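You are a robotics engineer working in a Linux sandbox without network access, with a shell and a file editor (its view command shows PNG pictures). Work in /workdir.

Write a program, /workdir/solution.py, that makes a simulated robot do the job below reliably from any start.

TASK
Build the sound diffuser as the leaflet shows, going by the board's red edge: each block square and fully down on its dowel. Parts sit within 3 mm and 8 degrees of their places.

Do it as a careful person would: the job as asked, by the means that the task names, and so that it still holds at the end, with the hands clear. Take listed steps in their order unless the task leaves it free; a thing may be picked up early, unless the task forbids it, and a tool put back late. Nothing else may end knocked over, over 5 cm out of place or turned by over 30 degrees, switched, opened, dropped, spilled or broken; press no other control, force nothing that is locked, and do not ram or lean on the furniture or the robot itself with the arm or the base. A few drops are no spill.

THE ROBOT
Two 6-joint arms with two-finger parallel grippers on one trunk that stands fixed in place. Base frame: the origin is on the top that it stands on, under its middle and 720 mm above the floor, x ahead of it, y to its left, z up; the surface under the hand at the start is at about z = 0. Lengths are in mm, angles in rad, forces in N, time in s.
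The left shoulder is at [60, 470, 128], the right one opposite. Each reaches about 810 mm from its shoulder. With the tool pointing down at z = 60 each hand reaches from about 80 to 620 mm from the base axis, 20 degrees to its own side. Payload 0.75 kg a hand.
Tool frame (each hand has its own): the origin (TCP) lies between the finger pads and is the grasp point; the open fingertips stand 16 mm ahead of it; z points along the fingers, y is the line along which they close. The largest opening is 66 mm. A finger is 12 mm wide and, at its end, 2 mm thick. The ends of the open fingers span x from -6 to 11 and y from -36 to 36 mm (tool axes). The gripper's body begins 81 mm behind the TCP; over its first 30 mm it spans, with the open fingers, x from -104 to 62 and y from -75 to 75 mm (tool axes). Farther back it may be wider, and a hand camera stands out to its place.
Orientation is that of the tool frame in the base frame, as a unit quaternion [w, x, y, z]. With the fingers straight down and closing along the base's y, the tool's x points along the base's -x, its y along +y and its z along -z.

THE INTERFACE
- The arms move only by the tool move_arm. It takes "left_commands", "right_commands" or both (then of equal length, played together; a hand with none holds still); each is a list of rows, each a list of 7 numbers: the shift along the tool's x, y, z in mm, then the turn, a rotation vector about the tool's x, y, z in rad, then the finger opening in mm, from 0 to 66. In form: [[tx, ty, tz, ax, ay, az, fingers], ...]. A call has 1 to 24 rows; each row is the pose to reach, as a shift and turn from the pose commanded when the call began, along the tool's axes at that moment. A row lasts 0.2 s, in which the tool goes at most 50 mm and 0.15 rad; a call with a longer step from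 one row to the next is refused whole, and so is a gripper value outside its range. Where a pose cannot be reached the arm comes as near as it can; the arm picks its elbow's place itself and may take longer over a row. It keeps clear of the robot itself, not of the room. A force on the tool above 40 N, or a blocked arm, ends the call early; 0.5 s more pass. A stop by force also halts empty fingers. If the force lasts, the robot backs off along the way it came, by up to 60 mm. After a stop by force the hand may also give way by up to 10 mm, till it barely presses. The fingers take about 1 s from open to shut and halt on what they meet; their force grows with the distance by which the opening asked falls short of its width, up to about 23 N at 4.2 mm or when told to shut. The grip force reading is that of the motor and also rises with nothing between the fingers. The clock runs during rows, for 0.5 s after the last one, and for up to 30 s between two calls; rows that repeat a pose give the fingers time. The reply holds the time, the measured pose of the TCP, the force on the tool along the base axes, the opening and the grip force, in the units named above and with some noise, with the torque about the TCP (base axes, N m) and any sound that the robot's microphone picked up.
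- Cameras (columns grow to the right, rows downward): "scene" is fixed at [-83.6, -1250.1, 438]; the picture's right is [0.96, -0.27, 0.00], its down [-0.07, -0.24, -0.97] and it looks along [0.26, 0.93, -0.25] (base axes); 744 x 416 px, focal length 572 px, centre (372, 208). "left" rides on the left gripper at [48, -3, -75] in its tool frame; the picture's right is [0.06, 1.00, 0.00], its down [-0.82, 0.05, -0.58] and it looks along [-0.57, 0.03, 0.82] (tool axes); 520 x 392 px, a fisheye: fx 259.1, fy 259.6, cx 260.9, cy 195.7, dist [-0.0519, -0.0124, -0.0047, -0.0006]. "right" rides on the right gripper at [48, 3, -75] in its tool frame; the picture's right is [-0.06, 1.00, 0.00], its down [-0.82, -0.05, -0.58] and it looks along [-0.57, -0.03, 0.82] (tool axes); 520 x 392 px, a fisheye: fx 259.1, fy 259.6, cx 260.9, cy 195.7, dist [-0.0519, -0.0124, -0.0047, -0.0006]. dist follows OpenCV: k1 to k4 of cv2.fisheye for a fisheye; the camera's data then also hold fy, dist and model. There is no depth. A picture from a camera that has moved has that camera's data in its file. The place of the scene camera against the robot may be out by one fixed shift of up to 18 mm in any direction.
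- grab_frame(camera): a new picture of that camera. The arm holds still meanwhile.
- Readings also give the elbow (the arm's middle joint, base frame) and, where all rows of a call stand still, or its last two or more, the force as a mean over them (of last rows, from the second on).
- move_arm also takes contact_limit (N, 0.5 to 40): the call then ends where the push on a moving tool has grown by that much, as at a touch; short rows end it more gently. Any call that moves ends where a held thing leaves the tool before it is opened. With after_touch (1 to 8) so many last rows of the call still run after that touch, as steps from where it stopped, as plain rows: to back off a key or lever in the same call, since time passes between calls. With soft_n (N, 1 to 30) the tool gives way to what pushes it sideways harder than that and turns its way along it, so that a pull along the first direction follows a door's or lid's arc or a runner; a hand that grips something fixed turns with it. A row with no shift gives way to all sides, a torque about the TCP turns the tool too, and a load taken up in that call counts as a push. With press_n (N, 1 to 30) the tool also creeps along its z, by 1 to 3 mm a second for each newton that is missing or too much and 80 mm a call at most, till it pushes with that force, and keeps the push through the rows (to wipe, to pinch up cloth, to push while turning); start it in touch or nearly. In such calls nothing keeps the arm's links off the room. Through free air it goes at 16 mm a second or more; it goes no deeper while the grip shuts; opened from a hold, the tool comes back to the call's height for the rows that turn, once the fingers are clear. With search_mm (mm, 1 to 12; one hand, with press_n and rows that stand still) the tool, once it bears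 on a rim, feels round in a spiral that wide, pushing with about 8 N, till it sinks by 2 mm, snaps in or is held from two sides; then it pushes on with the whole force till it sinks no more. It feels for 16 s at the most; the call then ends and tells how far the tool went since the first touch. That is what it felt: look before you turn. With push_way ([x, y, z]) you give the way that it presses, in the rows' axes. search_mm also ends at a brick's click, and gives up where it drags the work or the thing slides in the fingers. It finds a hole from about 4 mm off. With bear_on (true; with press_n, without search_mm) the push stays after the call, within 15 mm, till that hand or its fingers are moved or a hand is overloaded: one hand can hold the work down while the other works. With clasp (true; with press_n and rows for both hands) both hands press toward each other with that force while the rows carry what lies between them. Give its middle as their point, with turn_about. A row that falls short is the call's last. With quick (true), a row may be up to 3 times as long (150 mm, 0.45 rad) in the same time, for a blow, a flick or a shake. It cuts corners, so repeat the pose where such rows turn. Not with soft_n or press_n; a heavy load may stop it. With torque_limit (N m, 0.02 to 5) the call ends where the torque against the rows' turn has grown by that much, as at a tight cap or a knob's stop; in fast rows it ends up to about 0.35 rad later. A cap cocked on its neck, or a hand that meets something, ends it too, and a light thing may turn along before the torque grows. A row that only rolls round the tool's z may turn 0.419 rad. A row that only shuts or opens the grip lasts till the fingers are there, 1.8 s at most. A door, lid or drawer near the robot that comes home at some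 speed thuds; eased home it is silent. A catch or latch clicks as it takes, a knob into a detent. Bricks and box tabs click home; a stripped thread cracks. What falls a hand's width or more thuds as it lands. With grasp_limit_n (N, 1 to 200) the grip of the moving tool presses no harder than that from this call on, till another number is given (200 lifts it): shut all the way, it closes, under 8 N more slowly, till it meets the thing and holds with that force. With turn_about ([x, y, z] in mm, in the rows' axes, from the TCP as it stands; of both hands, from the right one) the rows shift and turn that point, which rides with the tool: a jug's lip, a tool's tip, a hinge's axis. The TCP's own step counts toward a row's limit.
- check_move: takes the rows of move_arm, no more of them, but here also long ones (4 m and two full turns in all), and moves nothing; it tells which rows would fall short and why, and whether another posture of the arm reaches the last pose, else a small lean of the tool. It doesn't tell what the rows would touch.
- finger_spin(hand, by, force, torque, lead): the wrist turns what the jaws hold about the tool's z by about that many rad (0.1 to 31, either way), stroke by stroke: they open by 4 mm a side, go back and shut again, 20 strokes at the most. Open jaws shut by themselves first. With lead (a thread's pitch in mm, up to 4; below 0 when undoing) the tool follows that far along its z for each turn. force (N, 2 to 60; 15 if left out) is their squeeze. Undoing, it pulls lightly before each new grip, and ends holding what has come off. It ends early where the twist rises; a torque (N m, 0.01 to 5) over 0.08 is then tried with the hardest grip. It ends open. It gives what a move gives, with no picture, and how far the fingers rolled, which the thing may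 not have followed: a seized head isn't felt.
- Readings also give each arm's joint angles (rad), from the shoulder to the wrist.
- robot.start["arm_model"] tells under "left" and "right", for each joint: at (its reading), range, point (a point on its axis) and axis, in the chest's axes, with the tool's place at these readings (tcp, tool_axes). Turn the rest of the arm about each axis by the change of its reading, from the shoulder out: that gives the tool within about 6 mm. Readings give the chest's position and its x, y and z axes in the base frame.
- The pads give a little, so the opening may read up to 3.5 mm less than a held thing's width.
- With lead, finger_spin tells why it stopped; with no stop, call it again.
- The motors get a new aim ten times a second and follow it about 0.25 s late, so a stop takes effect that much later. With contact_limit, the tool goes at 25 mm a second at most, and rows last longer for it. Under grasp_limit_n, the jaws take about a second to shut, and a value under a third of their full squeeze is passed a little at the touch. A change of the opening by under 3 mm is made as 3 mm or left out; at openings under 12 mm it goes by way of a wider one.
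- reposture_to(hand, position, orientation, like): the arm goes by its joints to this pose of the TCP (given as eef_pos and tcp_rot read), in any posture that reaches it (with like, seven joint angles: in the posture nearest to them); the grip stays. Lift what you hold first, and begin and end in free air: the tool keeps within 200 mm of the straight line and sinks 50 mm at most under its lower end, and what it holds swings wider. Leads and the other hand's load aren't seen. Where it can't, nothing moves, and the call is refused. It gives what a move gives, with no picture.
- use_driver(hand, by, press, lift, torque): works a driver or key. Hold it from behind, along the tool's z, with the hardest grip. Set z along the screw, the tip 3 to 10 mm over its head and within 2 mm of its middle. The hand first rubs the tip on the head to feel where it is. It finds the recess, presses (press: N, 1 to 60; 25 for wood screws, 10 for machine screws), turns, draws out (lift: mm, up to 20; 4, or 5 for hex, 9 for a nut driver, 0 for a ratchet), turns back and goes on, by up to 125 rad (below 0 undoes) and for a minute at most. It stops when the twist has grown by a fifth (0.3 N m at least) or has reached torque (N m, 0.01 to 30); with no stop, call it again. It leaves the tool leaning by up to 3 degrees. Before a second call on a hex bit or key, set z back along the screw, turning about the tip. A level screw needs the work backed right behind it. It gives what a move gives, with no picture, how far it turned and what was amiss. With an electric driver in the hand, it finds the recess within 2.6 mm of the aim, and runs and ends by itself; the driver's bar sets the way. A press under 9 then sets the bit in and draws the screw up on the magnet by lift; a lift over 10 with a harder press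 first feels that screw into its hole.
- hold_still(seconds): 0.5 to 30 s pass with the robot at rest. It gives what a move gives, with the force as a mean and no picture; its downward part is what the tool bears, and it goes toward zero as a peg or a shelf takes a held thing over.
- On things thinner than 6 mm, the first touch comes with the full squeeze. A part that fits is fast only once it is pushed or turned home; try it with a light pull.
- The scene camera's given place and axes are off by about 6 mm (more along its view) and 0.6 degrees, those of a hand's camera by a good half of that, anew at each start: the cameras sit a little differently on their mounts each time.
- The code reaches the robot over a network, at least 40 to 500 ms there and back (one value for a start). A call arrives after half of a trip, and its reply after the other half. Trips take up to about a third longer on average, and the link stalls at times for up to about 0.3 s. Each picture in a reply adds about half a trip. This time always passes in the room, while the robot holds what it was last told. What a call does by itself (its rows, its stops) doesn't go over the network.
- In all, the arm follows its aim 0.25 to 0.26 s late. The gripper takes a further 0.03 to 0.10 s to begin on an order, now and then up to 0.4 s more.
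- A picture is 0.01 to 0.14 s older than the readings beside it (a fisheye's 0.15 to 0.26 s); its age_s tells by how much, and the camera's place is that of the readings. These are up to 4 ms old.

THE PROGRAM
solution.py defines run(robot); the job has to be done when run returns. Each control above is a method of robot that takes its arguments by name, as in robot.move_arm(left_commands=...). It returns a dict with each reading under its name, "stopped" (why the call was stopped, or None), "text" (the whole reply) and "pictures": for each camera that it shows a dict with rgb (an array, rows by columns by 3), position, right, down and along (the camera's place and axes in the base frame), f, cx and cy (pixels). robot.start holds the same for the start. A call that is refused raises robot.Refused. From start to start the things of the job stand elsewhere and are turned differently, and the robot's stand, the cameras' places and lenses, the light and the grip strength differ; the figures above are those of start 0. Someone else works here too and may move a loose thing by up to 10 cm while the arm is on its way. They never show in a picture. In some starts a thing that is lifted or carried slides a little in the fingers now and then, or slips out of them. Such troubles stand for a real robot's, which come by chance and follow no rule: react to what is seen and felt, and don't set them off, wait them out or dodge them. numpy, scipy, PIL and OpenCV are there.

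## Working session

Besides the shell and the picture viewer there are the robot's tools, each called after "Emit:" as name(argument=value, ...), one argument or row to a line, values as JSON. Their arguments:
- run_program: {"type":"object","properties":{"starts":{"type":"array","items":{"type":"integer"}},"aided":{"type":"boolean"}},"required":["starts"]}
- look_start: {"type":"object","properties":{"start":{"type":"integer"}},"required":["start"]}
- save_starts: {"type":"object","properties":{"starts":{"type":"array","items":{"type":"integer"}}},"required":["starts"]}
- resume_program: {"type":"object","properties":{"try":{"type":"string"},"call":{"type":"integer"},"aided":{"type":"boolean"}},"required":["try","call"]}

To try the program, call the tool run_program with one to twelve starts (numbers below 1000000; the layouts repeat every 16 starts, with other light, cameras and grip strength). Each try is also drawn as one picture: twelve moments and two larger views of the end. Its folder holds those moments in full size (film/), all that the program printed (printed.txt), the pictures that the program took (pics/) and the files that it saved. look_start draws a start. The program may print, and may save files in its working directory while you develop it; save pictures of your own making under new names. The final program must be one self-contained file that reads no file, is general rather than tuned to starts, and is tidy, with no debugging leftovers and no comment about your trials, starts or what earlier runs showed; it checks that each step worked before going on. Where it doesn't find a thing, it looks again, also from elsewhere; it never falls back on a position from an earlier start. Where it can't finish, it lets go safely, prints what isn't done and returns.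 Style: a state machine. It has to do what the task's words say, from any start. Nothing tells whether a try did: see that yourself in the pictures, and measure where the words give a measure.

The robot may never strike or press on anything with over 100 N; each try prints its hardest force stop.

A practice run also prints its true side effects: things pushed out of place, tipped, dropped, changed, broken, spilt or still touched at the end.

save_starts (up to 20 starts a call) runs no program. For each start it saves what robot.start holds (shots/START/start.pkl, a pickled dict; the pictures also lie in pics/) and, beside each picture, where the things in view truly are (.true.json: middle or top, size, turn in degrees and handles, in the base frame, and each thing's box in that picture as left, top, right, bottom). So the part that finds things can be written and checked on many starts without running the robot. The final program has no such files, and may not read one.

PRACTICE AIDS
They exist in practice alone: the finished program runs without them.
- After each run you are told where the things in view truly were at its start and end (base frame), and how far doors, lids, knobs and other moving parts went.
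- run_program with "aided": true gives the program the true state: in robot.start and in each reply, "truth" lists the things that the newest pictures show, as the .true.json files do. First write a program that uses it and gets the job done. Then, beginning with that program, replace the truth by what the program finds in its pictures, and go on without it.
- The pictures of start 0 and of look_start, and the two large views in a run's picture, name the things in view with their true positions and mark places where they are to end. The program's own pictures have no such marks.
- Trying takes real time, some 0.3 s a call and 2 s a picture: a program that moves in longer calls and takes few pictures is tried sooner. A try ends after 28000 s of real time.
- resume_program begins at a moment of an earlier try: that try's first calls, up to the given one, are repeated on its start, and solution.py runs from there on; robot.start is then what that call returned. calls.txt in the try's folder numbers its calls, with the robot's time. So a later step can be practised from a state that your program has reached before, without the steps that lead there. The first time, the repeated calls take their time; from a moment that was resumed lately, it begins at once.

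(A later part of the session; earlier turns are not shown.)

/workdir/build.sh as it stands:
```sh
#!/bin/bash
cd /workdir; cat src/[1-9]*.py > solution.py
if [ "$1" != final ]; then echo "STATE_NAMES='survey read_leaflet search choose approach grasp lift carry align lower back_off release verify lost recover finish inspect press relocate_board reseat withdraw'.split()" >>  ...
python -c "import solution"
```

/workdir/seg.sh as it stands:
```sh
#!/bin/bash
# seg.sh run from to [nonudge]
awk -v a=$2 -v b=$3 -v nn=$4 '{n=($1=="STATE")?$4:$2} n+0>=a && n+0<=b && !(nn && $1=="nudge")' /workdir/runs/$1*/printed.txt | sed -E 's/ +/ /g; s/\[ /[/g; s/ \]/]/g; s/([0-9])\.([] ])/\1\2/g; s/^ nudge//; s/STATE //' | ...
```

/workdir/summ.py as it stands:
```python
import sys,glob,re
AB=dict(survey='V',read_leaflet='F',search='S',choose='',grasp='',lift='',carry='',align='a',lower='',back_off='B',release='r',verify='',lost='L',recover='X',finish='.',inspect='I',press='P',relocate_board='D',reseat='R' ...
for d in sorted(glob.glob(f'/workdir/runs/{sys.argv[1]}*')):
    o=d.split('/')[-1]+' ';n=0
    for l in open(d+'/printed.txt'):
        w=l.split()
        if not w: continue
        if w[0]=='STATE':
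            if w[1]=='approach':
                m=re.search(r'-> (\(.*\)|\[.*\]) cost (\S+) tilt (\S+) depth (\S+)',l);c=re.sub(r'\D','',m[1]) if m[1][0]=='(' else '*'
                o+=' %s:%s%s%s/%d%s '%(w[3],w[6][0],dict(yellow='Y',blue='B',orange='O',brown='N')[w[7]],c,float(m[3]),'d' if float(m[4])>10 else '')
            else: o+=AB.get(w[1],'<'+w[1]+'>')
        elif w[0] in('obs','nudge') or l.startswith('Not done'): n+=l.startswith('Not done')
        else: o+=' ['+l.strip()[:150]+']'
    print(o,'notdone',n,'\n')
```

```bash
cd /workdir && ./build.sh && python summ.py 010 && cat lab.py sysid.py t27.py t28.py; ls runs/010_start17 runs/010_start17/film
```

```text
010_start17 VF 62:rY13/0 ar 84:lY10/0 S 116:lY10/-12 ar 137:rY24/-12 aar 176:lY32/10 ar 199:rB04/-12d aaBar 255:lB30/0d ar 287:rB34/0d aar 325:rB12/10d aBaar 380:lB00/-12 aar 414:lO20/0d aaar 451:lO01/0d aaar 494:rO14/-12d aaBaar 589:lO22/-12d aBaBaaar 676:lO*/0d ar 708:rO33/10d aBaaaar 797:rN02/10d aBaaaar 863:lN31/10d aLSSSSSSSS [Giving up: a block is not found.]. [END t 2276.5 calls 1293 placed 15 cpu 96] notdone 3 

010_start18 VF [Giving up: the leaflet cannot be read.]. [END t 154.8 calls 77 placed 0 cpu 13] notdone 18 

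010_start19 VF 62:lY10/-12 S 94:lY10/-12 ar 117:rY24/0 aBaBaBaBar 193:rY13/0 aar 229:lY32/-12 aBar 292:rB04/-12d aar 325:lB00/-12d aaBar 382:lB30/0d ar 420:rB12/10d aar 458:rB34/10d aaBar 521:lO20/0d aaBaar 586:rO14/-12d S 618:rO14/0d aaaBar 691:lO01/10d aaar 763:lO22/-12d aBaBaaBaaBaBaBar 954:lO*/-12d ar 988:rO33/10d aaBaaar 1055:rN02/10d aaBaaaBar 1149:lN31/10d aBaBaaBaBaaBaar 1309:rN23/-12 aLSSSSSSS [Giving up: a block is not found.]. [END t 2224.4 calls 1681 placed 16 cpu 108] notdone 2 

010_start22 VF 63:lY10/-12 ar 92:lY32/0 aBaBaBar 167:rY24/10 aBar 217:rY13/-12 aar 261:lB30/0d ar 297:lB00/-12d aaBar 365:lB12/0d aaBar 422:rB04/0d aar 461:lB34/10d aBaaBaBaBar 561:lO20/0d aaar 624:lO22/0d aaBaaBar 697:lO01/0d aaar 740:lO33/-12d aBaBaaaBaBaar 887:rO14/10d aaBaBaBaBaBaar 1052:lN23/0 aBaBaaBaBaaaBar 1224:rN02/28d aBaBaBaBaBaBaaBaBaaaBaBaB [Giving up: a block does not go onto its dowel.]. [END t 2066.6 calls 1473 placed 15 cpu 54] notdone 3 

import glob,pickle,time,sys
for f in sorted(glob.glob('/workdir/src/*.py')): exec(compile(open(f).read(),f,'exec'))
from mont import mont
np.set_printoptions(precision=2,suppress=True,linewidth=200)
COL=np.array([(0,230,255),(255,80,0),(0,120,255),(30,50,120),(0,0,255),(130,180,200),(90,90,90)],np.float32)
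def classes(v): return (COLOUR_TABLE[v.index]@COL).astype(np.uint8)
def draw(v,boxes,sc=2,reach=2):
    im=np.clip(v.rgb[...,::-1],0,255).astype(np.uint8).copy();im[~v.free]=im[~v.free]*.7+[40,0,0]
    im=cv2.resize(im,None,fx=sc,fy=sc,interpolation=cv2.INTER_CUBIC)
    S=Solids(boxes,v.q);E=find_edges(v,S,reach)
    if E is not None:
      for a,b,w,n in zip(v.project(S.points(E.box,E.unit)),E.target,E.weight,E.normal):
        e=(b-a)@n
        cv2.circle(im,tuple(((a+.5)*sc*16-8).astype(int).tolist()),18,(0,0,255) if w<.01 else (0,255,0) if abs(e)<1 else (255,0,255),-1,cv2.LINE_AA,4)
    return im
def xyy(T): return np.r_[T[:2,3],np.arctan2(T[1,0],T[0,0])/DEG]
def truthblocks(th):
    K={v:k for k,v in HEIGHTS.items()}
    return [Block(K[int(t['size'][2])],pose([*t['centre'][:2],0],rot_z(t['yaw']*DEG))) for t in th]
def labelled(v,boxes,n=150,rng=np.random.default_rng(0)):
    """raw colours and their kinds"""
    S=Solids(boxes,v.q);U=grid(np.arange(0,392,2),np.arange(0,520,2))[:,::-1];D=v.rays(U);k,d=S.cast(v.origin,D)
    X=v.origin+D*(-v.origin[2]/np.minimum(D[:,2:],-1e-3))
    k=np.where(np.isfinite(d)|((X[:,0]>110)&(X[:,0]<450)&(abs(X[:,1])<400)),k,20).reshape(196,260).astype(np.uint8);k[k==PAPER]=20
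    k[~v.free[::2,::2]]=20;K=np.ones((5,5),np.uint8);k[cv2.erode(k,K)!=cv2.dilate(k,K)]=20;k=k.ravel()
    im=cv2.GaussianBlur(v.raw.astype(np.float32),(0,0),.8);out=[]
    dw=S.centre[S.kind==DOWEL]
    if len(dw):
        near=np.linalg.norm(np.cross(D[k==FLOOR,None],dw-v.origin),axis=2).min(1)<11;k[np.flatnonzero(k==FLOOR)[near]]=20
        P=np.r_[dw+[0,0,1],dw+[0,0,5]];dd=np.linalg.norm(P-v.origin,axis=1);at=v.at(v.project(P));ok=v.free[at]&(dd<260)
        for o in((4,0,0),(-4,0,0),(0,4,0),(0,-4,0)): ok&=S.cast(v.origin,(P+o-v.origin)/dd[:,None])[1]>dd
        out.append(np.c_[im[at][ok],np.full(ok.sum(),DOWEL)])
    for c in range(7):
        i=np.flatnonzero(k==c)
        if len(i): i=rng.choice(i,min(len(i),int(np.sqrt(len(i))*2)),replace=False);out.append(np.c_[im[::2,::2].reshape(-1,3)[i],np.full(len(i),c)])
    return np.concatenate(out) if out else np.zeros((0,4))
from lab import *
def fuse(a,r):
    h=a.hand;sg=np.array([-a.side,1,1,-a.side,1,-a.side]);qj=np.delete(r[h+'_joint angles'],2)*sg
    T=inverse(a.shoulder)@pose(r[h+'_eef_pos'],Rotation.from_quat(np.roll(r[h+'_tcp_rot'],-1)).as_matrix())
    F,p,ax=forward(qj);J=np.c_[np.cross(ax,F[:3,3]-p),ax].T;w=1/np.array([.06]*3+[6e-4]*3)
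    d=np.linalg.lstsq(np.r_[J*w[:,None],np.eye(6)/5.5e-4],np.r_[difference(F,T)*w,np.zeros(6)],rcond=None)[0]
    return qj+d,d
def moves(log):
    A={h:Arm(None,h) for h in('left','right')};cmd={};q={};out=[]
    for i,(n,k,r) in enumerate(log):
        if n=='reposture_to':
            h=k['hand'];cmd[h]=inverse(A[h].shoulder)@pose(k['position'],Rotation.from_quat(np.roll(k['orientation'],-1)).as_matrix());q[h]=fuse(A[h],r)[0]
        if n=='move_arm':
          for h in A:
            if h+'_commands' not in k: continue
            rows=k[h+'_commands'];a0=backward(cmd[h]);cmd[h]=cmd[h]@pose(rows[-1][:3],rot(rows[-1][3:6]));qn,d=fuse(A[h],r)
            out.append(dict(i=i+1,h=h,a0=a0,a=backward(cmd[h]),q0=q[h],q=qn,d=d,rows=len(rows),t=r['t'],p=np.array(r[h+'_eef_pos']),F=r[h+'_contact_force']));q[h]=qn
    return out
if __name__=='__main__':
    im=np.zeros((900,1500,3),np.uint8);cols=iter([(0,0,255),(0,160,255),(0,255,0),(255,255,0),(255,80,80),(255,0,255)])
    for j in range(6):
        ox,oy=250+500*(j%3),225+450*(j//3)
        for g in range(-30,31,10):
            cv2.line(im,(ox+g*7,oy-210),(ox+g*7,oy+210),(60,60,60) if g else (130,130,130))
            if abs(g)<30: cv2.line(im,(ox-230,oy+g*10),(ox+230,oy+g*10),(60,60,60) if g else (130,130,130))
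    for s in(17,19,22):
        M=moves(pickle.load(open(f'runs/010_start{s}/log.pkl','rb'))[0]);print(np.std([m['d'] for m in M],0)*1e3)
        for h in('left','right'):
            c=next(cols)
            for m in M:
                if m['h']!=h or m['rows']>5: continue
                x=(m['a']+sag(m['q'])-m['q0'])*1e3;y=(m['a']+sag(m['q'])-m['q'])*1e3
                for j in range(6):
                    if abs(x[j])<34 and abs(y[j])<22: cv2.circle(im,(int(250+500*(j%3)+7*x[j]),int(225+450*(j//3)-10*y[j])),1,c,-1)
    cv2.imwrite('v/a.png',im)
from sysid import *
from scipy.optimize import least_squares
D=[]
for s in(17,19,22):
    M=moves(pickle.load(open(f'runs/010_start{s}/log.pkl','rb'))[0])
    z={int(l.split()[1]):float(l.split()[3]) for l in open(f'runs/010_start{s}/printed.txt') if 'nudge' in l}
    for h in('left','right'):
        L=[]
        for m in M:
            if m['h']!=h: continue
            F,p,ax=forward(m['q']);J=np.cross(ax,F[:3,3]-[0,0,60]-p).T;J=rot_z(-m['q'][0])@J
            L.append((m['a']+sag(m['q'])-m['q0'],m['a']+sag(m['q'])-m['q'],J,z.get(m['i'],0)>33,m['a']-m['a0'],m['q']))
        D.append([np.array(x) for x in zip(*L)])
def sim(P,D=D):
    s,f,k,c=P.reshape(4,6);E=[];Q=[]
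    for X,Y,J,use,da,q in D:
        X=X*1e3;Y=Y*1e3;b=c.copy();e=np.zeros_like(X)
        for i in range(len(X)):
            e[i]=Y[i]-b-np.clip(s*(X[i]-b),-f,f);b+=k*np.clip(e[i],-6,6)*use[i]+(c-b)*(.03 if use[i] else .1)
        E.append(np.c_[np.einsum('nij,nj->ni',J,e)*1e-3,e][use]);Q.append(q[use])
    sim.q=np.concatenate(Q);return np.concatenate(E)
P=np.array([[1,1,1,1,1,1],[6,13,9,2.5,3,6.5],[.2]*6,[0,-4,0,0,0,0]],float).ravel()
rms=lambda E:1.25*np.abs(E).mean(0)
print(rms(sim(P)))
r=least_squares(lambda p:(sim(p)*[2,2,.7,.1,.1,.1,.1,.1,.3]).ravel(),P,loss='soft_l1',max_nfev=12,x_scale=np.repeat([.1,1,.1,1],6))
print(r.x.reshape(4,6));E=sim(r.x);print(rms(E))
for lo,hi in((0,.8),(.8,1),(1,1.2),(1.2,1.5),(1.5,3)): k=(sim.q[:,2]>lo)&(sim.q[:,2]<=hi);print(lo,k.sum(),rms(E[k]))
from sysid import *
R=[];im=np.zeros((900,1500,3),np.uint8)
for s in(17,19,22):
    M=moves(pickle.load(open(f'runs/010_start{s}/log.pkl','rb'))[0])
    z={int(l.split()[1]):float(l.split()[3]) for l in open(f'runs/010_start{s}/printed.txt') if 'nudge' in l}
    R+=[(m,p) for p,m in zip(M,M[1:]) if z.get(m['i'],0)>34 and p['h']==m['h'] and p['i'] in z]
g=lambda f:np.array([f(m,p) for m,p in R])*1e3
da=g(lambda m,p:m['a']-m['a0']);dq=g(lambda m,p:m['q']-m['q0']);lag=g(lambda m,p:m['a']+sag(m['q'])-m['q']);l0=g(lambda m,p:p['a']+sag(p['q'])-p['q']);a=g(lambda m,p:m['a']);q=g(lambda m,p:m['q'])
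for j in range(6):
    best=sorted(((abs(np.mean((lag[:,j]-lag[:,j].mean())*np.exp(2j*np.pi*a[:,j]*f))),1/f) for f in np.arange(.02,.8,.00005)),reverse=True);print(j,np.round(best[0],3),np.round(best[200],2))
k=np.abs(dq[:,3])>1.5;print(np.histogram(np.abs(dq[:,3]),np.arange(0,14))[0],np.histogram(np.abs(dq[:,4]),np.arange(0,20))[0])
for j in(3,4):
  for r,(x,y) in enumerate(((da[:,j],dq[:,j]),(da[:,j]+l0[:,j],dq[:,j]),(dq[:,j],lag[:,j]))):
    ox,oy=250+500*r,225+450*(j-3);cv2.line(im,(ox,oy-200),(ox,oy+200),(90,90,90));cv2.line(im,(ox-200,oy),(ox+200,oy),(90,90,90))
    for u,v in zip(x,y):
        if abs(u)<16 and abs(v)<15: cv2.circle(im,(int(ox+14*u),int(oy-14*v)),1,(0,255,255),-1)
cv2.imwrite('v/a.png',im)
runs/010_start17:
calls.txt
film
film.png
log.pkl
pics
printed.txt
solution.py

runs/010_start17/film:
00_0s.png
01_57s.png
02_119s.png
03_221s.png
04_343s.png
05_527s.png
06_761s.png
07_936s.png
08_1160s.png
09_1509s.png
10_1865s.png
11_2277s.png
```

View /workdir/start0/pics/000_scene.png

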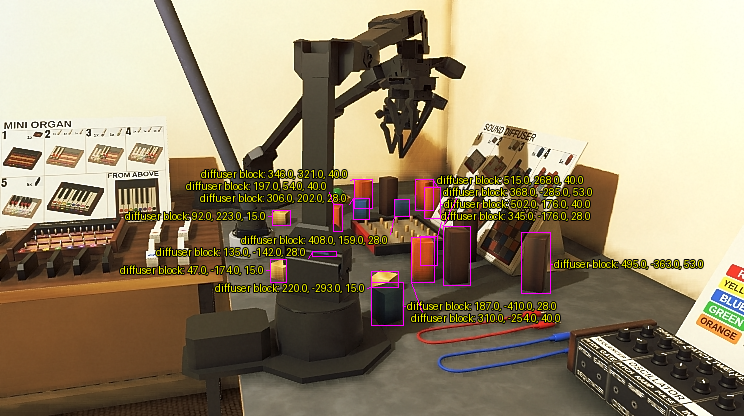

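```bash
cd /workdir && ./seg.sh 010_start17 494 590
```

```text
 obs 494 all 0.84 board 0.86 block 0.75/66 seating [0.2 -0.8 0.4 -0.2] bd [346.7 -2 -0.7]
choose call 494 t 831.5 
approach call 494 t 831.5 right orange at [316 -252.2 0] -> (1, 4) cost 1.2 tilt -12 depth 15
 obs 497 all 0.81 board 0.81 block 0.97/59 at [316.5 -252.2 0] bd [346.7 -1.9 -0.7]
 obs 499 all 0.84 board 0.82 block 0.93/80 at [316.5 -252.1 0] bd [346.7 -1.9 -0.7]
grasp call 499 t 843.2 
 501 z 65.0 was [0.4 0.3 3.9] now [-0.1 0.2 -0.8 0 -0.1 -0.1] da [0 6.4 6.3 -0.3 -10.3 6] lag [3.8 8.1 6.8 -0.4 0.8 5.7] F [1.6 1.3 2.1]
lift call 502 t 849.5 
 obs 504 all 0.80 board 0.78 block 0.90/67 inhand [-0.4 -0 -1.9 -0.1 -0.1 0.1] err [-12.4 -171 8.8 -0.9 0.1 -78] bd [346.6 -1.9 -0.7]
carry call 504 t 851.5 
align call 506 t 859.4 
 obs 507 all 0.79 board 0.79 block 0.75/62 inhand [-0.5 0 -1.6 -0.1 -0.1 0.2] err [2.2 1.2 70.6 0.2 -0.2 0.1] bd [346.7 -2 -0.7]
 508 z 77.3 was [0.7 1.2 11.1] now [-0.6 -0.4 -1.3 0.3 -0.2 -0.3] da [0 0.1 37.6 -2.2 -37.9 9] lag [4.4 8.4 5.6 -2 0.3 2.5] F [1.4 1.3 2.8]
 509 z 77.3 was [-0.6 -0.4 -1.3] now [-0.7 -0.6 -1.7 0.2 -0.2 -0.3] da [0 -0 -0 -1.6 -2.4 0] lag [3.9 7.4 5.8 -2.6 -3.2 1.8] F [-0.9 -1.1 0.9]
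 510 z 77.3 was [-0.7 -0.6 -1.7] now [-0.5 -0.2 -0.3 0.2 -0.2 -0.3] da [0 -0 -18.7 -1.2 7.5 0] lag [3.8 6.8 -7.3 -4 -0.7 2.6] F [-3.7 -8.4 -2.4]
 511 z 77.3 was [-0.5 -0.2 -0.3] now [-0.3 0.5 -0.1 0.3 -0.3 -0.3] da [0 -0 -0 -1.5 -6.1 0] lag [3 6.8 -6.9 -4.5 -4.7 1.4] F [-2.7 -5.2 -2.4]
 512 z 77.3 was [-0.3 0.5 -0.1] now [1.7 0.1 0.3 0.2 -0.7 -0.3] da [0 0 0 -2 5.8 0] lag [2.7 6.6 -6.2 1.9 2.5 -1] F [-1 -4.3 -0.4]
 513 z 77.3 was [1.7 0.1 0.3] now [-0.8 -0.2 -0.1 0.1 -0.2 -0.5] da [0 0 0 9.6 3.6 0] lag [2.6 5.8 -5 3.4 -1 -2.6] F [-2.2 -4.8 -1.3]
 514 z 77.3 was [-0.8 -0.2 -0.1] now [0.7 2.3 0.1 0.4 -0.5 0.7] da [0 -0 -0 -6 -7 -18.3] lag [2.3 5.4 -4.7 -2 3.5 -2.1] F [-0.7 -2.1 0]
 515 z 77.3 was [0.7 2.3 0.1] now [-0.9 -0.7 -0 -0 -0.2 -0.2] da [0 0 0 -2.2 13.9 20.3] lag [2.4 6.1 -5.1 -4.1 4.4 5.3] F [-2 -4.1 -1.5]
 obs 516 all 0.78 board 0.81 block 0.67/68 inhand [-0.6 0.1 -1.5 -0 0 0.2] err [0.6 -0.6 59.5 -0 -0.2 -0.3] bd [346.7 -2 -0.7]
 517 z 77.3 was [-0.9 -0.5 -0] now [0.8 -1.3 -0.3 -0.2 -0.6 -0.3] da [0 -0 -0 -2.2 -8.1 0] lag [2.7 4.1 -3.8 1.3 -3.9 1.7] F [-3.3 -6.4 -2.4]
 518 z 77.3 was [0.8 -1.3 -0.3] now [0.5 1.5 -0.4 0.4 -0.5 -0.4] da [0 -0 -1.3 9.2 -1.2 0] lag [2.8 3.4 -3.9 3.8 2.3 0.8] F [-1.6 -2.8 -1.4]
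 519 z 77.3 was [0.5 1.5 -0.4] now [-1.3 -1.2 -0.6 -0.3 -0.1 0.3] da [0 0 -1.6 -4.4 12.1 -18.1] lag [2.7 4.3 -6.7 -2.1 4 -2] F [-2 -4.2 -1.7]
 520 z 77.3 was [-1.3 -1.2 -0.6] now [-1.1 -1.2 0.4 -0.6 -0 0.4] da [0 9.6 -17.1 -1.3 12.4 0] lag [2.3 8.8 -12.3 -2.7 4 0.9] F [-3.8 -6.8 -3]
 521 z 77.3 was [-1.1 -1.2 0.4] now [-0.3 0.5 -0.2 -0.3 -0.1 -0.1] da [0 1.2 -0 -1.8 -10.4 18.5] lag [2.1 7 -10 -4.1 -2.1 8.6] F [-4.9 -6 -1.6]
 522 z 77.3 was [-0.3 0.5 -0.2] now [0.1 0.9 0.1 -0.2 -0.2 -0.1] da [0 0 0 -1.8 5.5 0] lag [1.8 7.8 -10.6 -4.8 5.9 7.8] F [-2.3 -3.8 -1.7]
 523 z 77.3 was [0.1 0.9 0.1] now [1.5 -0.9 0.5 -0.5 -0.6 -0.6] da [0 0 0 -1.4 3.1 0] lag [1.8 8.4 -11.1 2.6 5.8 -1.9] F [-3.1 -6.6 -2.9]
 524 z 77.3 was [1.5 -0.9 0.5] now [-0.6 0.3 0.1 -0.5 -0 0.2] da [0 -0 -0 11.4 -5.3 -21.9] lag [2.2 6.1 -7.3 2.8 -2.7 -6.5] F [-3 -4.9 -2.2]
lower call 524 t 881.7 
 525 z 73.9 was [-0.6 0.3 3.5] now [0 0.9 2.3 -0.5 -0 0.4] da [0 7.4 0 -6.4 -1.6 0] lag [2.6 9.9 -5.8 -3.7 -1.8 -2.4] F [-2.8 -4.3 -1.8]
 526 z 72.7 was [0 0.9 3.5] now [0.5 -1 -0.9 -1.2 0.1 -0.1] da [0 7.2 0 -2.1 6.6 17.6] lag [2.5 7.2 -5 -0 -0.1 5.4] F [-2.7 -5.9 -2.2]
 527 z 68.3 was [0.5 -1 3.5] now [-0.2 1.1 0.5 -1 0.3 -0.1] da [0 7 0 7.1 -8.5 0] lag [2.1 8.7 -6.2 1.8 -0.4 5] F [-2.9 -5 -0.4]
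 528 z 61.8 was [1.3 -0.4 7] now [0.7 -0.7 -0.3 -0.8 0.4 -0] da [0 0 37.1 3.7 -27.7 3.4] lag [2.7 8.4 6.5 4.7 0 5.1] F [0.8 1.2 2.6]
 529 z 58.0 was [0.7 -0.7 3.5] now [-0.5 1 0.7 -0.3 0.5 0.1] da [0 0 11.9 2.9 -15.9 2.4] lag [1.7 8.7 8.5 2.4 -0.4 6] F [0.8 0.7 1.9]
 530 z 55.2 was [-0.5 1 3.5] now [0.2 -0.9 -2 -0.5 0.1 -0.4] da [0 0 12.6 -8.7 -13.3 4.8] lag [1.2 7.7 3 2.8 3.6 -3.1] F [0.8 1.6 2]
align call 530 t 889.6 
 obs 531 all 0.77 board 0.80 block 0.72/68 inhand [-0.5 0.1 -1.5 -0 0 0.2] err [0.1 0.3 35 -0.6 0.2 -0.4] bd [346.7 -2 -0.7]
 532 z 52.3 was [0 -1.2 0.5] now [0.1 -1.7 -0.4 -0.5 0.3 -0.5] da [0 -0 2.2 5.9 -7 0] lag [2.4 7.4 2.5 6.8 -1.1 -1.8] F [-0.2 -0.6 0.5]
 533 z 52.3 was [0.1 -1.7 -0.4] now [-1.1 0.9 -1.1 -0.2 0.5 0.5] da [0 -0 -0 3.6 -6.1 -17.7] lag [1.8 6.2 2.3 2.1 0.6 -2.3] F [0.4 0.6 0.2]
 534 z 52.3 was [-1.1 0.9 -1.1] now [0.7 0.4 -0.8 -0.2 0 0] da [0 0 0 -9.7 5.8 20] lag [1.1 6.2 2.4 1.5 7.4 6.2] F [1.7 2.1 0.9]
 535 z 52.3 was [0.7 0.4 -0.8] now [-0.7 -2.1 -1.6 -0.7 0.4 -0.5] da [0 0 0 5.5 2.7 0] lag [1.3 4.8 2.6 6.5 -1.1 -0.7] F [-0.9 -2.5 0.3]
 536 z 52.3 was [-0.7 -2.1 -1.6] now [0.9 -0.7 -1.3 -0.7 -0.1 -0.2] da [5.3 -0 -0 -12.4 -11.7 0] lag [4.8 3.4 4.5 0.8 -7.7 -0.9] F [-1.8 -3.4 0.6]
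 537 z 52.3 was [0.9 -0.7 -1.3] now [0.7 2 -1.4 0 -0.1 -0.2] da [0 -0 -0 8.5 -0.9 0] lag [4.7 4.9 2.1 3.6 3.1 -0.3] F [0.7 1.4 -0.4]
 538 z 52.3 was [0.7 2 -1.4] now [-0.7 0.3 -2 -0.4 0.1 -0.1] da [0 0 0 -4.9 12.6 0] lag [3.7 4.1 1.8 -1.4 7.7 1.3] F [0.6 1.1 -0.2]
 539 z 52.3 was [-0.7 0.3 -2] now [-0.9 -0.7 -0.6 -0.8 0.3 -0.2] da [0 -0 -19.8 -2.6 7.7 0] lag [3.6 3.2 -11.4 -3.4 3.5 2.4] F [-2.2 -5.8 -1.6]
lower call 539 t 900.7 
 540 z 48.2 was [-0.9 -0.7 3.5] now [2.1 1.4 5.2 -0.3 -0.4 0] da [0 7.6 0 -2.2 -10.8 0] lag [3.4 12 -9 1.8 2 1.5] F [-1.2 -4.4 -0.9]
back_off call 540 t 902.0 
 541 z 57.3 was [2.1 1.4 -3.8] now [-1.7 -1.6 -3.1 -1.2 0.6 -0.5] da [0 0 -14 10.2 31 0] lag [3.8 8.1 -12 2.3 2.9 1.7] F [-4.5 -7.7 -2.1]
 542 z 57.3 was [-1.7 -1.6 -3.1] now [0 0.5 -0.1 -1.1 0.4 0.4] da [0 -0 -9.7 -5.8 3.3 -17.6] lag [3.8 6.6 -9.5 -2.8 2.2 -0.8] F [-0.7 -2.6 -0.8]
align call 542 t 904.8 
 obs 543 all 0.77 board 0.79 block 0.68/68 inhand [-0.5 0.1 -1.5 -0 0 0.2] err [0.1 3.1 39.9 -1 0.3 0.3] bd [346.7 -2.2 -0.6]
 544 z 52.3 was [0.1 1.6 5.4] now [-0.3 0.8 0.4 -0.9 0.3 -0.1] da [0 0.1 32.6 -4.2 -22.5 19.4] lag [2.9 5.7 8.2 -4.9 -2.7 6.4] F [2.3 2 1.4]
 545 z 52.3 was [-0.3 0.8 0.4] now [0.7 -0.3 -1 -1 0 -0.1] da [0 0 2 -2.8 -0.3 0] lag [3.6 6 4.1 -2.6 2.8 4.7] F [1.3 2.4 1.7]
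 546 z 52.3 was [0.7 -0.3 -1] now [0.6 -0.3 -1.3 -1 0 -0.2] da [0 0 0 6.8 0.3 0] lag [3.5 6 2.9 4.4 4 2.4] F [0.2 -0.7 0.1]
 547 z 52.3 was [0.6 -0.3 -1.3] now [-1.2 0.1 -2.6 -0.8 0.4 -0.2] da [0 -0 -0 2.8 -0.2 0] lag [3.2 5.9 -0.3 0.7 6.1 3.5] F [1 0.5 0.3]
 548 z 52.3 was [-1.2 0.1 -2.6] now [-0.1 -1.2 -0.1 -1.3 0.3 -0.4] da [0 -0 -21.4 -7.4 12.7 0] lag [3.3 4.6 -11.7 -1.4 3.8 2] F [-2.7 -6.7 -1.9]
 549 z 52.3 was [-0.1 -1.2 -0.1] now [-0.4 0.8 1.1 -0.9 0.3 -0.5] da [0 -0 -0 5.6 -9 0] lag [2.2 5 -7.7 1.3 -4.4 -0] F [-2.8 -6.3 -2]
 550 z 52.3 was [-0.4 0.8 1.1] now [1.2 0.8 1.7 -1 0 -0] da [0 2.3 0 -6.4 5.3 -17.1] lag [3.2 6.8 -5.7 -1.8 2 -9] F [-1.8 -2.9 -1.2]
 551 z 52.3 was [1.2 0.8 1.7] now [0.8 0.2 1.4 -1.2 0.1 0.1] da [0 2.9 0 6.4 3.9 0] lag [3.1 7.9 -3.6 4.6 1.4 -6.7] F [-2.2 -3.6 -0.5]
 obs 552 all 0.75 board 0.77 block 0.66/67 inhand [-0.6 0.1 -1.5 -0 0 0.3] err [0.6 1.7 36 -1.3 0.2 0] bd [346.7 -2.1 -0.6]
 553 z 52.3 was [0.6 0.2 1.5] now [-1.5 0.9 -0.4 -1.3 0.5 0.3] da [0 2.7 0 1.8 0.9 0] lag [1.1 7.9 -4.5 0.9 3.1 -3.4] F [-1.6 -4.8 -1.5]
 554 z 52.3 was [-1.5 0.9 -0.4] now [-0.6 -0.7 -1.1 -1.7 0.4 0.5] da [0 0 0 -10.7 0.3 0] lag [1.3 5.4 -3.6 -4.1 -0.9 -0.7] F [-3.6 -6.1 -0.8]
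 555 z 52.3 was [-0.6 -0.7 -1.1] now [1.6 -0.1 -0.6 -1.4 -0.1 -0.2] da [0 -0 -3.4 -0.9 0.9 18.5] lag [2 5.9 -7 1 5.8 4.4] F [-0.2 -0.3 0]
 556 z 52.3 was [1.6 -0.1 -0.6] now [-1 -1.1 -0.8 -1.6 0.5 -0.7] da [0 0 -2.3 10 5.6 0] lag [1.9 5.8 -8.6 3.7 2 -0.9] F [-2.8 -6 -1.9]
 557 z 52.3 was [-1 -1.1 -0.8] now [0.3 0.8 -0 -1.4 0.3 0.1] da [0 -0 -2.2 -4.8 -7.8 -20.5] lag [2 5.5 -8.1 -0.9 0.2 -7.5] F [-2.2 -5 -2.4]
 558 z 52.3 was [0.3 0.8 -0] now [0.4 0.9 0.1 -1.4 0.3 0.4] da [0 0 0 -0.4 7.6 0] lag [2.2 5.4 -7.5 -1.4 7.8 -3.3] F [-0.8 -1.8 -0.9]
 559 z 52.3 was [0.4 0.9 0.1] now [-1 -1.4 -0.1 -2 0.5 0.3] da [0 0 0 -0.1 3.5 0] lag [1.2 4.7 -6.8 -0.4 0.3 -3.7] F [-2.8 -3.7 -1.3]
 560 z 52.3 was [-1 -1.4 -0.1] now [-0.2 0.3 0.2 -1.5 0.4 0] da [0 -0 -0 -1.1 -10.7 17.3] lag [2 5.7 -7.5 -3.3 -3 8.3] F [-2.9 -5 -1.1]
lower call 560 t 927.0 
 561 z 49.0 was [-0.2 0.3 3.5] now [1.1 2.5 3.3 -1 0.1 -0] da [0 7.2 0 -1.5 -1.7 0] lag [1.5 12.4 -8 -2.8 6.1 4.3] F [-0.7 -3.1 0.2]
 562 z 48.7 was [1.1 2.5 3.5] now [0.1 -2.2 -1.8 -2.5 0.5 -0.2] da [0 6.8 0.1 -0.7 13 0] lag [1.4 6.9 -6.5 1.9 2.7 3.1] F [-4.3 -6 -1.7]
 563 z 43.4 was [0.1 -2.2 3.5] now [-0.5 0.3 0.2 -1.9 0.6 -0.1] da [0 0 25.6 7.3 -27.5 0] lag [1.2 4.7 12 3.1 -7.6 2.5] F [0.2 -0.2 2.7]
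 564 z 40.2 was [-0.5 1.8 3.5] now [-1.7 -0.2 -4.9 -0.7 -0 0.2] da [0 -44.4 62.6 -13.9 -65.4 13.5] lag [2 -19.1 11 -7.2 -5.5 8.5] F [4.6 7.5 -0.8]
align call 564 t 932.6 
 obs 565 all 0.76 board 0.79 block 0.65/68 inhand [-0.6 0.1 -1.6 -0 -0 0.3] err [-1.9 -0.1 17.4 -0.7 0 0.1] bd [346.8 -2.1 -0.6]
 566 z 37.8 was [-1.9 -0.1 -2.6] now [0.4 -0.3 -0.6 -0.4 -0.7 0.1] da [0 -5.1 -0 -6.8 -1.7 5] lag [1.7 -18 7.3 -4.1 -0.9 7.5] F [5.1 7.8 -1]
 567 z 37.8 was [0.4 -0.3 -0.6] now [0.5 -0.3 0.1 -0.3 -0.7 0.1] da [0 -1.6 -0 6.1 0.4 0] lag [2.4 -17.5 6.9 0.8 -0.1 8.8] F [5.2 7.1 -1.1]
 568 z 37.8 was [0.5 -0.3 0.1] now [-1 0.3 0.3 -0.1 -0.5 -0.1] da [0 0 0 2.6 0.1 0] lag [1.4 -16.5 6.5 -1.2 -1.1 5.4] F [2.4 5.3 -1.2]
 569 z 37.8 was [-1 0.3 0.3] now [1.4 -0.2 0.3 -0.1 -1 -0.1] da [0 0 1.6 -8.2 -2.9 0] lag [1.6 -15.5 4.8 0.6 2.6 1.4] F [3.5 6.3 -1]
 570 z 37.8 was [1.4 -0.2 0.3] now [-1.4 -1.4 -0.1 -0.3 -0.5 -0.2] da [0 0 0 9.5 6.4 0] lag [1.4 -14.5 3.5 2.3 1.1 2.5] F [2.7 5.6 -2.1]
 571 z 37.8 was [-1.4 -1.4 -0.1] now [-0.5 0.2 0 -0 -0.7 -0.2] da [0 -0 -0 -6.3 -11.9 0] lag [1.1 -14.4 3.2 -2.9 -3.4 1.3] F [2.9 3.1 -0.7]
 obs 572 all 0.79 board 0.81 block 0.68/68 inhand [-0.5 0.1 -1.6 -0 -0.1 0.3] err [-0.3 0.5 20.5 0 -0.6 -0.2] bd [346.8 -2.1 -0.6]
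 573 z 37.8 was [-0.3 0.5 0.5] now [-0.1 0.6 0.5 0.1 -0.7 -0.2] da [0 0 2.2 -2.2 -1.6 0] lag [1.6 -14.3 5.9 -6.2 -3.7 2] F [2 2.3 -1.4]
 574 z 37.8 was [-0.1 0.6 0.5] now [1.9 -0 1.2 -0 -1.1 -0.1] da [0 0 2.1 -1.6 -0.7 0] lag [1.7 -13.6 7.9 0.9 -3.1 1] F [2 3.8 -0.6]
 575 z 37.8 was [1.9 -0 1.2] now [-0.3 1.1 -0.1 0.3 -0.8 -0.2] da [0 0 3.2 10.7 -0.8 0] lag [0.7 -12 5.2 3.4 2.8 0] F [3.1 4.7 -1]
 576 z 37.8 was [-0.3 1.1 -0.1] now [0.4 -1.1 0.3 -0.1 -0.9 -0.2] da [0 0 0 -7 7.7 0] lag [1.3 -11.9 5.8 2 3.5 -0.7] F [3.4 5.7 -0.8]
 577 z 37.8 was [0.4 -1.1 0.3] now [-1 0.2 0 0.2 -0.7 -0.2] da [0 -0 -0 7.3 -7.6 0] lag [1 -10.5 3.5 2.6 0.5 0.8] F [3 4.9 0.5]
 578 z 37.8 was [-1 0.2 0] now [-1.1 0.2 0.1 0.2 -0.7 -0.2] da [0 -0 -0 -7.7 -1.1 0] lag [0.8 -10.3 3.4 -5.1 -0.9 0.7] F [2.2 2.9 -1.5]
 579 z 37.8 was [-1.1 0.2 0.1] now [1.1 -0.9 0.4 -0 -1.1 -0.1] da [0 -0 -0 -4.3 -1.3 0] lag [1.1 -10.6 3.5 0.3 -1.9 -0.5] F [1.3 1.2 -1.5]
 580 z 37.8 was [1.1 -0.9 0.4] now [-0 0.1 0.5 0.2 -0.8 -0.2] da [0 -0 -0 9.7 -1 0] lag [1.9 -10.5 4.9 2.1 -3.3 1.3] F [2.3 3.7 -1]
lower call 580 t 952.2 
 581 z 34.8 was [-0 0.1 3.5] now [0.5 1.7 1.9 0.5 -1 -0] da [0 0 12.4 -5.5 -16.4 0] lag [1 -11.5 12.6 -1.8 -6.9 0.2] F [2.5 4.9 0.3]
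 582 z 33.2 was [0.5 1.7 3.5] now [-0.3 0.9 -0 0.7 -1 0.1] da [0 0 12.1 -2.7 -9.5 2.4] lag [1.1 -10.3 10.6 -4.5 -1.7 2.4] F [2.2 4.1 0.8]
 583 z 29.7 was [-0.3 0.9 3.5] now [0 -0.7 -0.9 0.5 -1.3 0.3] da [0 0 12.5 -4.5 -14 6.5] lag [0.1 -10.4 6.8 -0.3 1.3 3.6] F [2.8 6.1 -0.5]
 584 z 21.9 was [0 0 7] now [-0.2 0 1.3 1 -1.6 -0.1] da [0 0.1 25.2 -3.9 -33.8 12.8] lag [-0 -9.9 10.1 -1.3 -3.4 2.6] F [4.1 6.8 0.5]
 585 z 19.7 was [0 0 3.5] now [0.1 0.2 -0.1 1.4 -1.8 0.2] da [0 0 12.1 -1.8 -16.7 0] lag [-0.1 -9.2 7.5 -0.6 1.1 2.3] F [3.8 6.8 0.5]
 586 z 17.3 was [0 0 2.3] now [0.1 0.5 1 1.6 -1.9 0.2] da [0 0 7.7 -1.3 -10.3 5.5] lag [-0.2 -8.7 9.4 -1.2 0.5 6] F [2.4 4.6 1.6]
release call 586 t 960.2 
verify call 588 t 964.2 
 obs 589 all 0.80 board 0.81 block 0.82/61 seating [0.4 -0.4 0.5 0.2] bd [346.9 -1.9 -0.6]
choose call 589 t 964.2 
approach call 589 t 964.2 left orange at [431.2 178.3 -0] -> (2, 2) cost 1.6 tilt -12 depth 15
```

View /workdir/runs/010_start19/film.png

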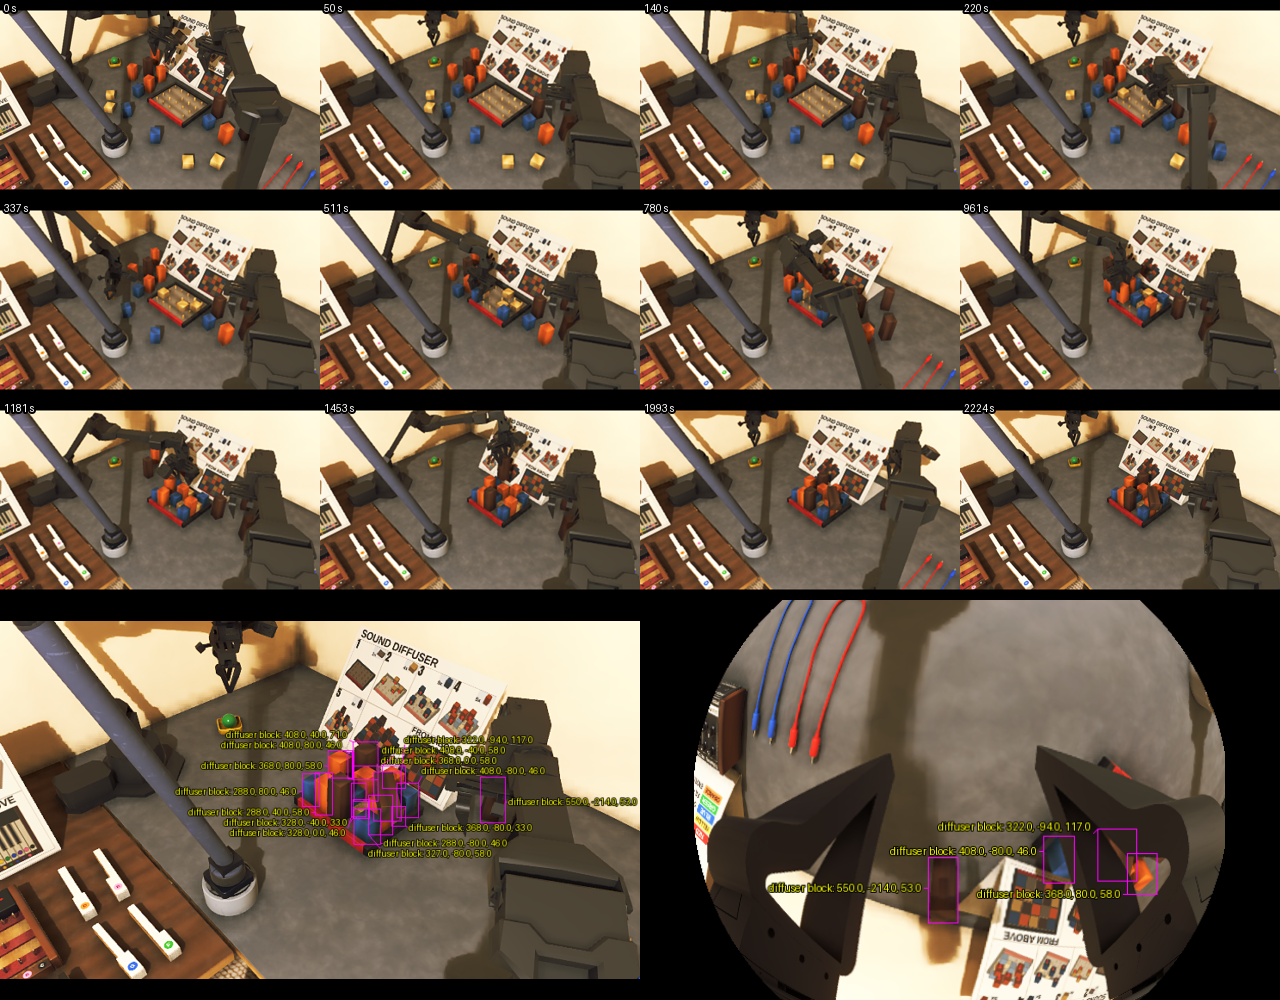

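```bash
cd /workdir && for r in 011 012 013 014 015; do echo "== $r"; awk '/^def run\(robot\)/{n=NR} {a[NR]=$0} END{for(i=n;i<=NR;i++) print a[i]}' runs/${r}_start22/solution.py | cut -c1-220; done; cat runs/014_start22/printed.txt | cut -c1-200 | head -40
```

```text
== 011
def run(robot):
    log=[]
    class R:
        def __getattr__(s,n):
            def f(**k):
                r=getattr(robot,n)(**k);r.pop('pictures',0);log.append((n,k,r,tag));return r
            return f
    rb=R();a=Arm(rb,'left');b=Arm(rb,'right');tag='go'
    b.reposture(b.outlook(260,330,230,30,0));a.reposture(a.outlook(260,330,230,30,0))
    for p in((330,0,170,90,0),):
        tag='go';a.travel(a.outlook(p[0],p[1],p[2]+25,*p[3:]),a.outlook(*p))
        tag='hold'
        for i in range(6): rb.hold_still(seconds=.5)
        tag='zero1'
        for i in range(12): rb.move_arm(left_commands=[[0]*6+[66]])
        tag='zero4'
        for i in range(10): rb.move_arm(left_commands=[[0]*6+[66]]*4)
        tag='tiny'
        for i in range(12): rb.move_arm(left_commands=[[0,0,.05*(-1)**i,0,0,0,66]])
        tag='half'
        for i in range(12): rb.move_arm(left_commands=[[0,0,.5*(-1)**i,0,0,0,66]])
        tag='back'
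        for i in range(12): rb.move_arm(left_commands=[[0,0,2,0,0,0,66],[0]*6+[66]])
        tag='backrep'
        for i in range(12): rb.move_arm(left_commands=[[0,0,2,0,0,0,66],[0]*6+[66],[0]*6+[66]])
        tag='limit'
        for i in range(12): rb.move_arm(left_commands=[[0,0,2,0,0,0,66],[0]*6+[66]],contact_limit=35)
        tag='soft'
        for i in range(12): rb.move_arm(left_commands=[[0,0,2,0,0,0,66],[0]*6+[66]],soft_n=30)
    pickle.dump(log,open('log.pkl','wb'));print(' '*3000)
== 012
def run(robot):
    log=[]
    class R:
        def __getattr__(s,n):
            def f(**k):
                r=getattr(robot,n)(**k);r.pop('pictures',0);log.append((n,k,r,tag));return r
            return f
    rb=R();a=Arm(rb,'left');b=Arm(rb,'right');tag='go'
    b.reposture(b.outlook(260,330,230,30,0));a.reposture(a.outlook(260,330,230,30,0))
    for p in((330,0,170,90,0),):
        tag='go';a.travel(a.outlook(p[0],p[1],p[2]+25,*p[3:]),a.outlook(*p))
        Z=lambda *zs:[[0,0,z,0,0,0,66] for z in zs]
        for name,kw in (('plain',{}),('soft',dict(soft_n=30)),('quick',dict(quick=True))):
            tag=name+'cyc'
            for i in range(14): rb.move_arm(left_commands=Z(-10,-20,-12,-5,-1.5,0),**kw)
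            tag=name+'tiny'
            for i in range(14): rb.move_arm(left_commands=Z(.3*(-1)**i),**kw)
            tag=name+'step'
            for i in range(14): rb.move_arm(left_commands=Z(1,2),**kw)
            tag='go';rb.move_arm(left_commands=Z(-14,-28))
    pickle.dump(log,open('log.pkl','wb'));print(' '*3000)
== 013
def run(robot):
    log=[]
    class R:
        def __getattr__(s,n):
            def f(**k):
                r=getattr(robot,n)(**k);r.pop('pictures',0);log.append((n,k,r,tag));return r
            return f
    rb=R();a=Arm(rb,'left');b=Arm(rb,'right');tag='go'
    b.reposture(b.outlook(260,330,230,30,0));a.reposture(a.outlook(260,330,230,30,0))
    for p in((330,70,140,90,0),):
        tag='go';a.travel(a.outlook(p[0],p[1],p[2]+25,*p[3:]),a.outlook(*p))
        for j in (3,4):
            e=np.eye(6)[j]*1e-3;a0=a.aim.copy()
            tag='ramp%d'%j
            for i in range(26): a.send([a.aim+e])
            tag='ramp3x%d'%j
            for i in range(16): a.send([a.aim-1.5*e,a.aim-3*e])
            tag='alt%d'%j
            for i in range(14): a.send([a0+8*e*(-1)**i])
            tag='wig%d'%j
            for i in range(14): a.send([a0+12*e*(-1)**i,a0-8*e*(-1)**i,a0])
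    pickle.dump(log,open('log.pkl','wb'));print(' '*3000)
== 014
def run(robot):
    log=[]
    class R:
        def __getattr__(s,n):
            def f(**k):
                r=getattr(robot,n)(**k);r.pop('pictures',0);log.append((n,k,r,tag));return r
            return f
    rb=R();a=Arm(rb,'left');b=Arm(rb,'right');tag='go'
    b.reposture(b.outlook(260,330,230,30,0));a.reposture(a.outlook(260,330,230,30,0))
    for p in((330,70,140,90,0),):
        tag='go';a.travel(a.outlook(p[0],p[1],p[2]+25,*p[3:]),a.outlook(*p))
        def Z(t=0,first=0): return [[0,0,z,0,t*(k>=first),0,66] for k,z in enumerate((-12,-24,-14,-6,-2,0))]
        for i in range(12):
            tag='go';rb.move_arm(left_commands=[[0,0,0,0,t,0,66] for t in (.012,-.008,0)])
            tag='after';rb.move_arm(left_commands=Z())
        for name,t,first,kw in (('pure',0,0,{}),('eps',1e-9,0,{}),('const',.003,0,{}),('last',.003,5,{}),('lastsoft',.003,5,dict(soft_n=30)),('lastbig',.03,5,{})):
            tag=name
            for i in range(12): rb.move_arm(left_commands=Z(t*(-1)**i,first),**kw)
        tag='xramp'
        for i in range(20): rb.move_arm(left_commands=[[.7,0,0,0,0,0,66]])
        tag='yramp'
        for i in range(20): rb.move_arm(left_commands=[[0,.7,0,0,0,0,66]])
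    pickle.dump(log,open('log.pkl','wb'));print(' '*3000)
== 015
def run(robot):
    log=[]
    class R:
        def __getattr__(s,n):
            def f(**k):
                r=getattr(robot,n)(**k,**({} if tag=='go' else dict(soft_n=30)));r.pop('pictures',0);log.append((n,k,r,tag));return r
            return f
    rb=R();a=Arm(rb,'left');b=Arm(rb,'right');tag='go'
    b.reposture(b.outlook(260,330,230,30,0));a.reposture(a.outlook(260,330,230,30,0))
    for p in((330,70,140,90,0),):
        tag='go';a.travel(a.outlook(p[0],p[1],p[2]+25,*p[3:]),a.outlook(*p))
        for j in (3,4):
            e=np.eye(6)[j]*1e-3;a0=a.aim.copy()
            tag='ramp%d'%j
            for i in range(20): a.send([a.aim+e])
            tag='ramp3x%d'%j
            for i in range(12): a.send([a.aim-1.5*e,a.aim-3*e])
            tag='alt%d'%j
            for i in range(10): a.send([a0+8*e*(-1)**i])
            tag='wig%d'%j
            for i in range(10): a.send([a0+12*e*(-1)**i,a0-8*e*(-1)**i,a0])
    pickle.dump(log,open('log.pkl','wb'));print(' '*3000)
                                                                                                                                                                                                        
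```

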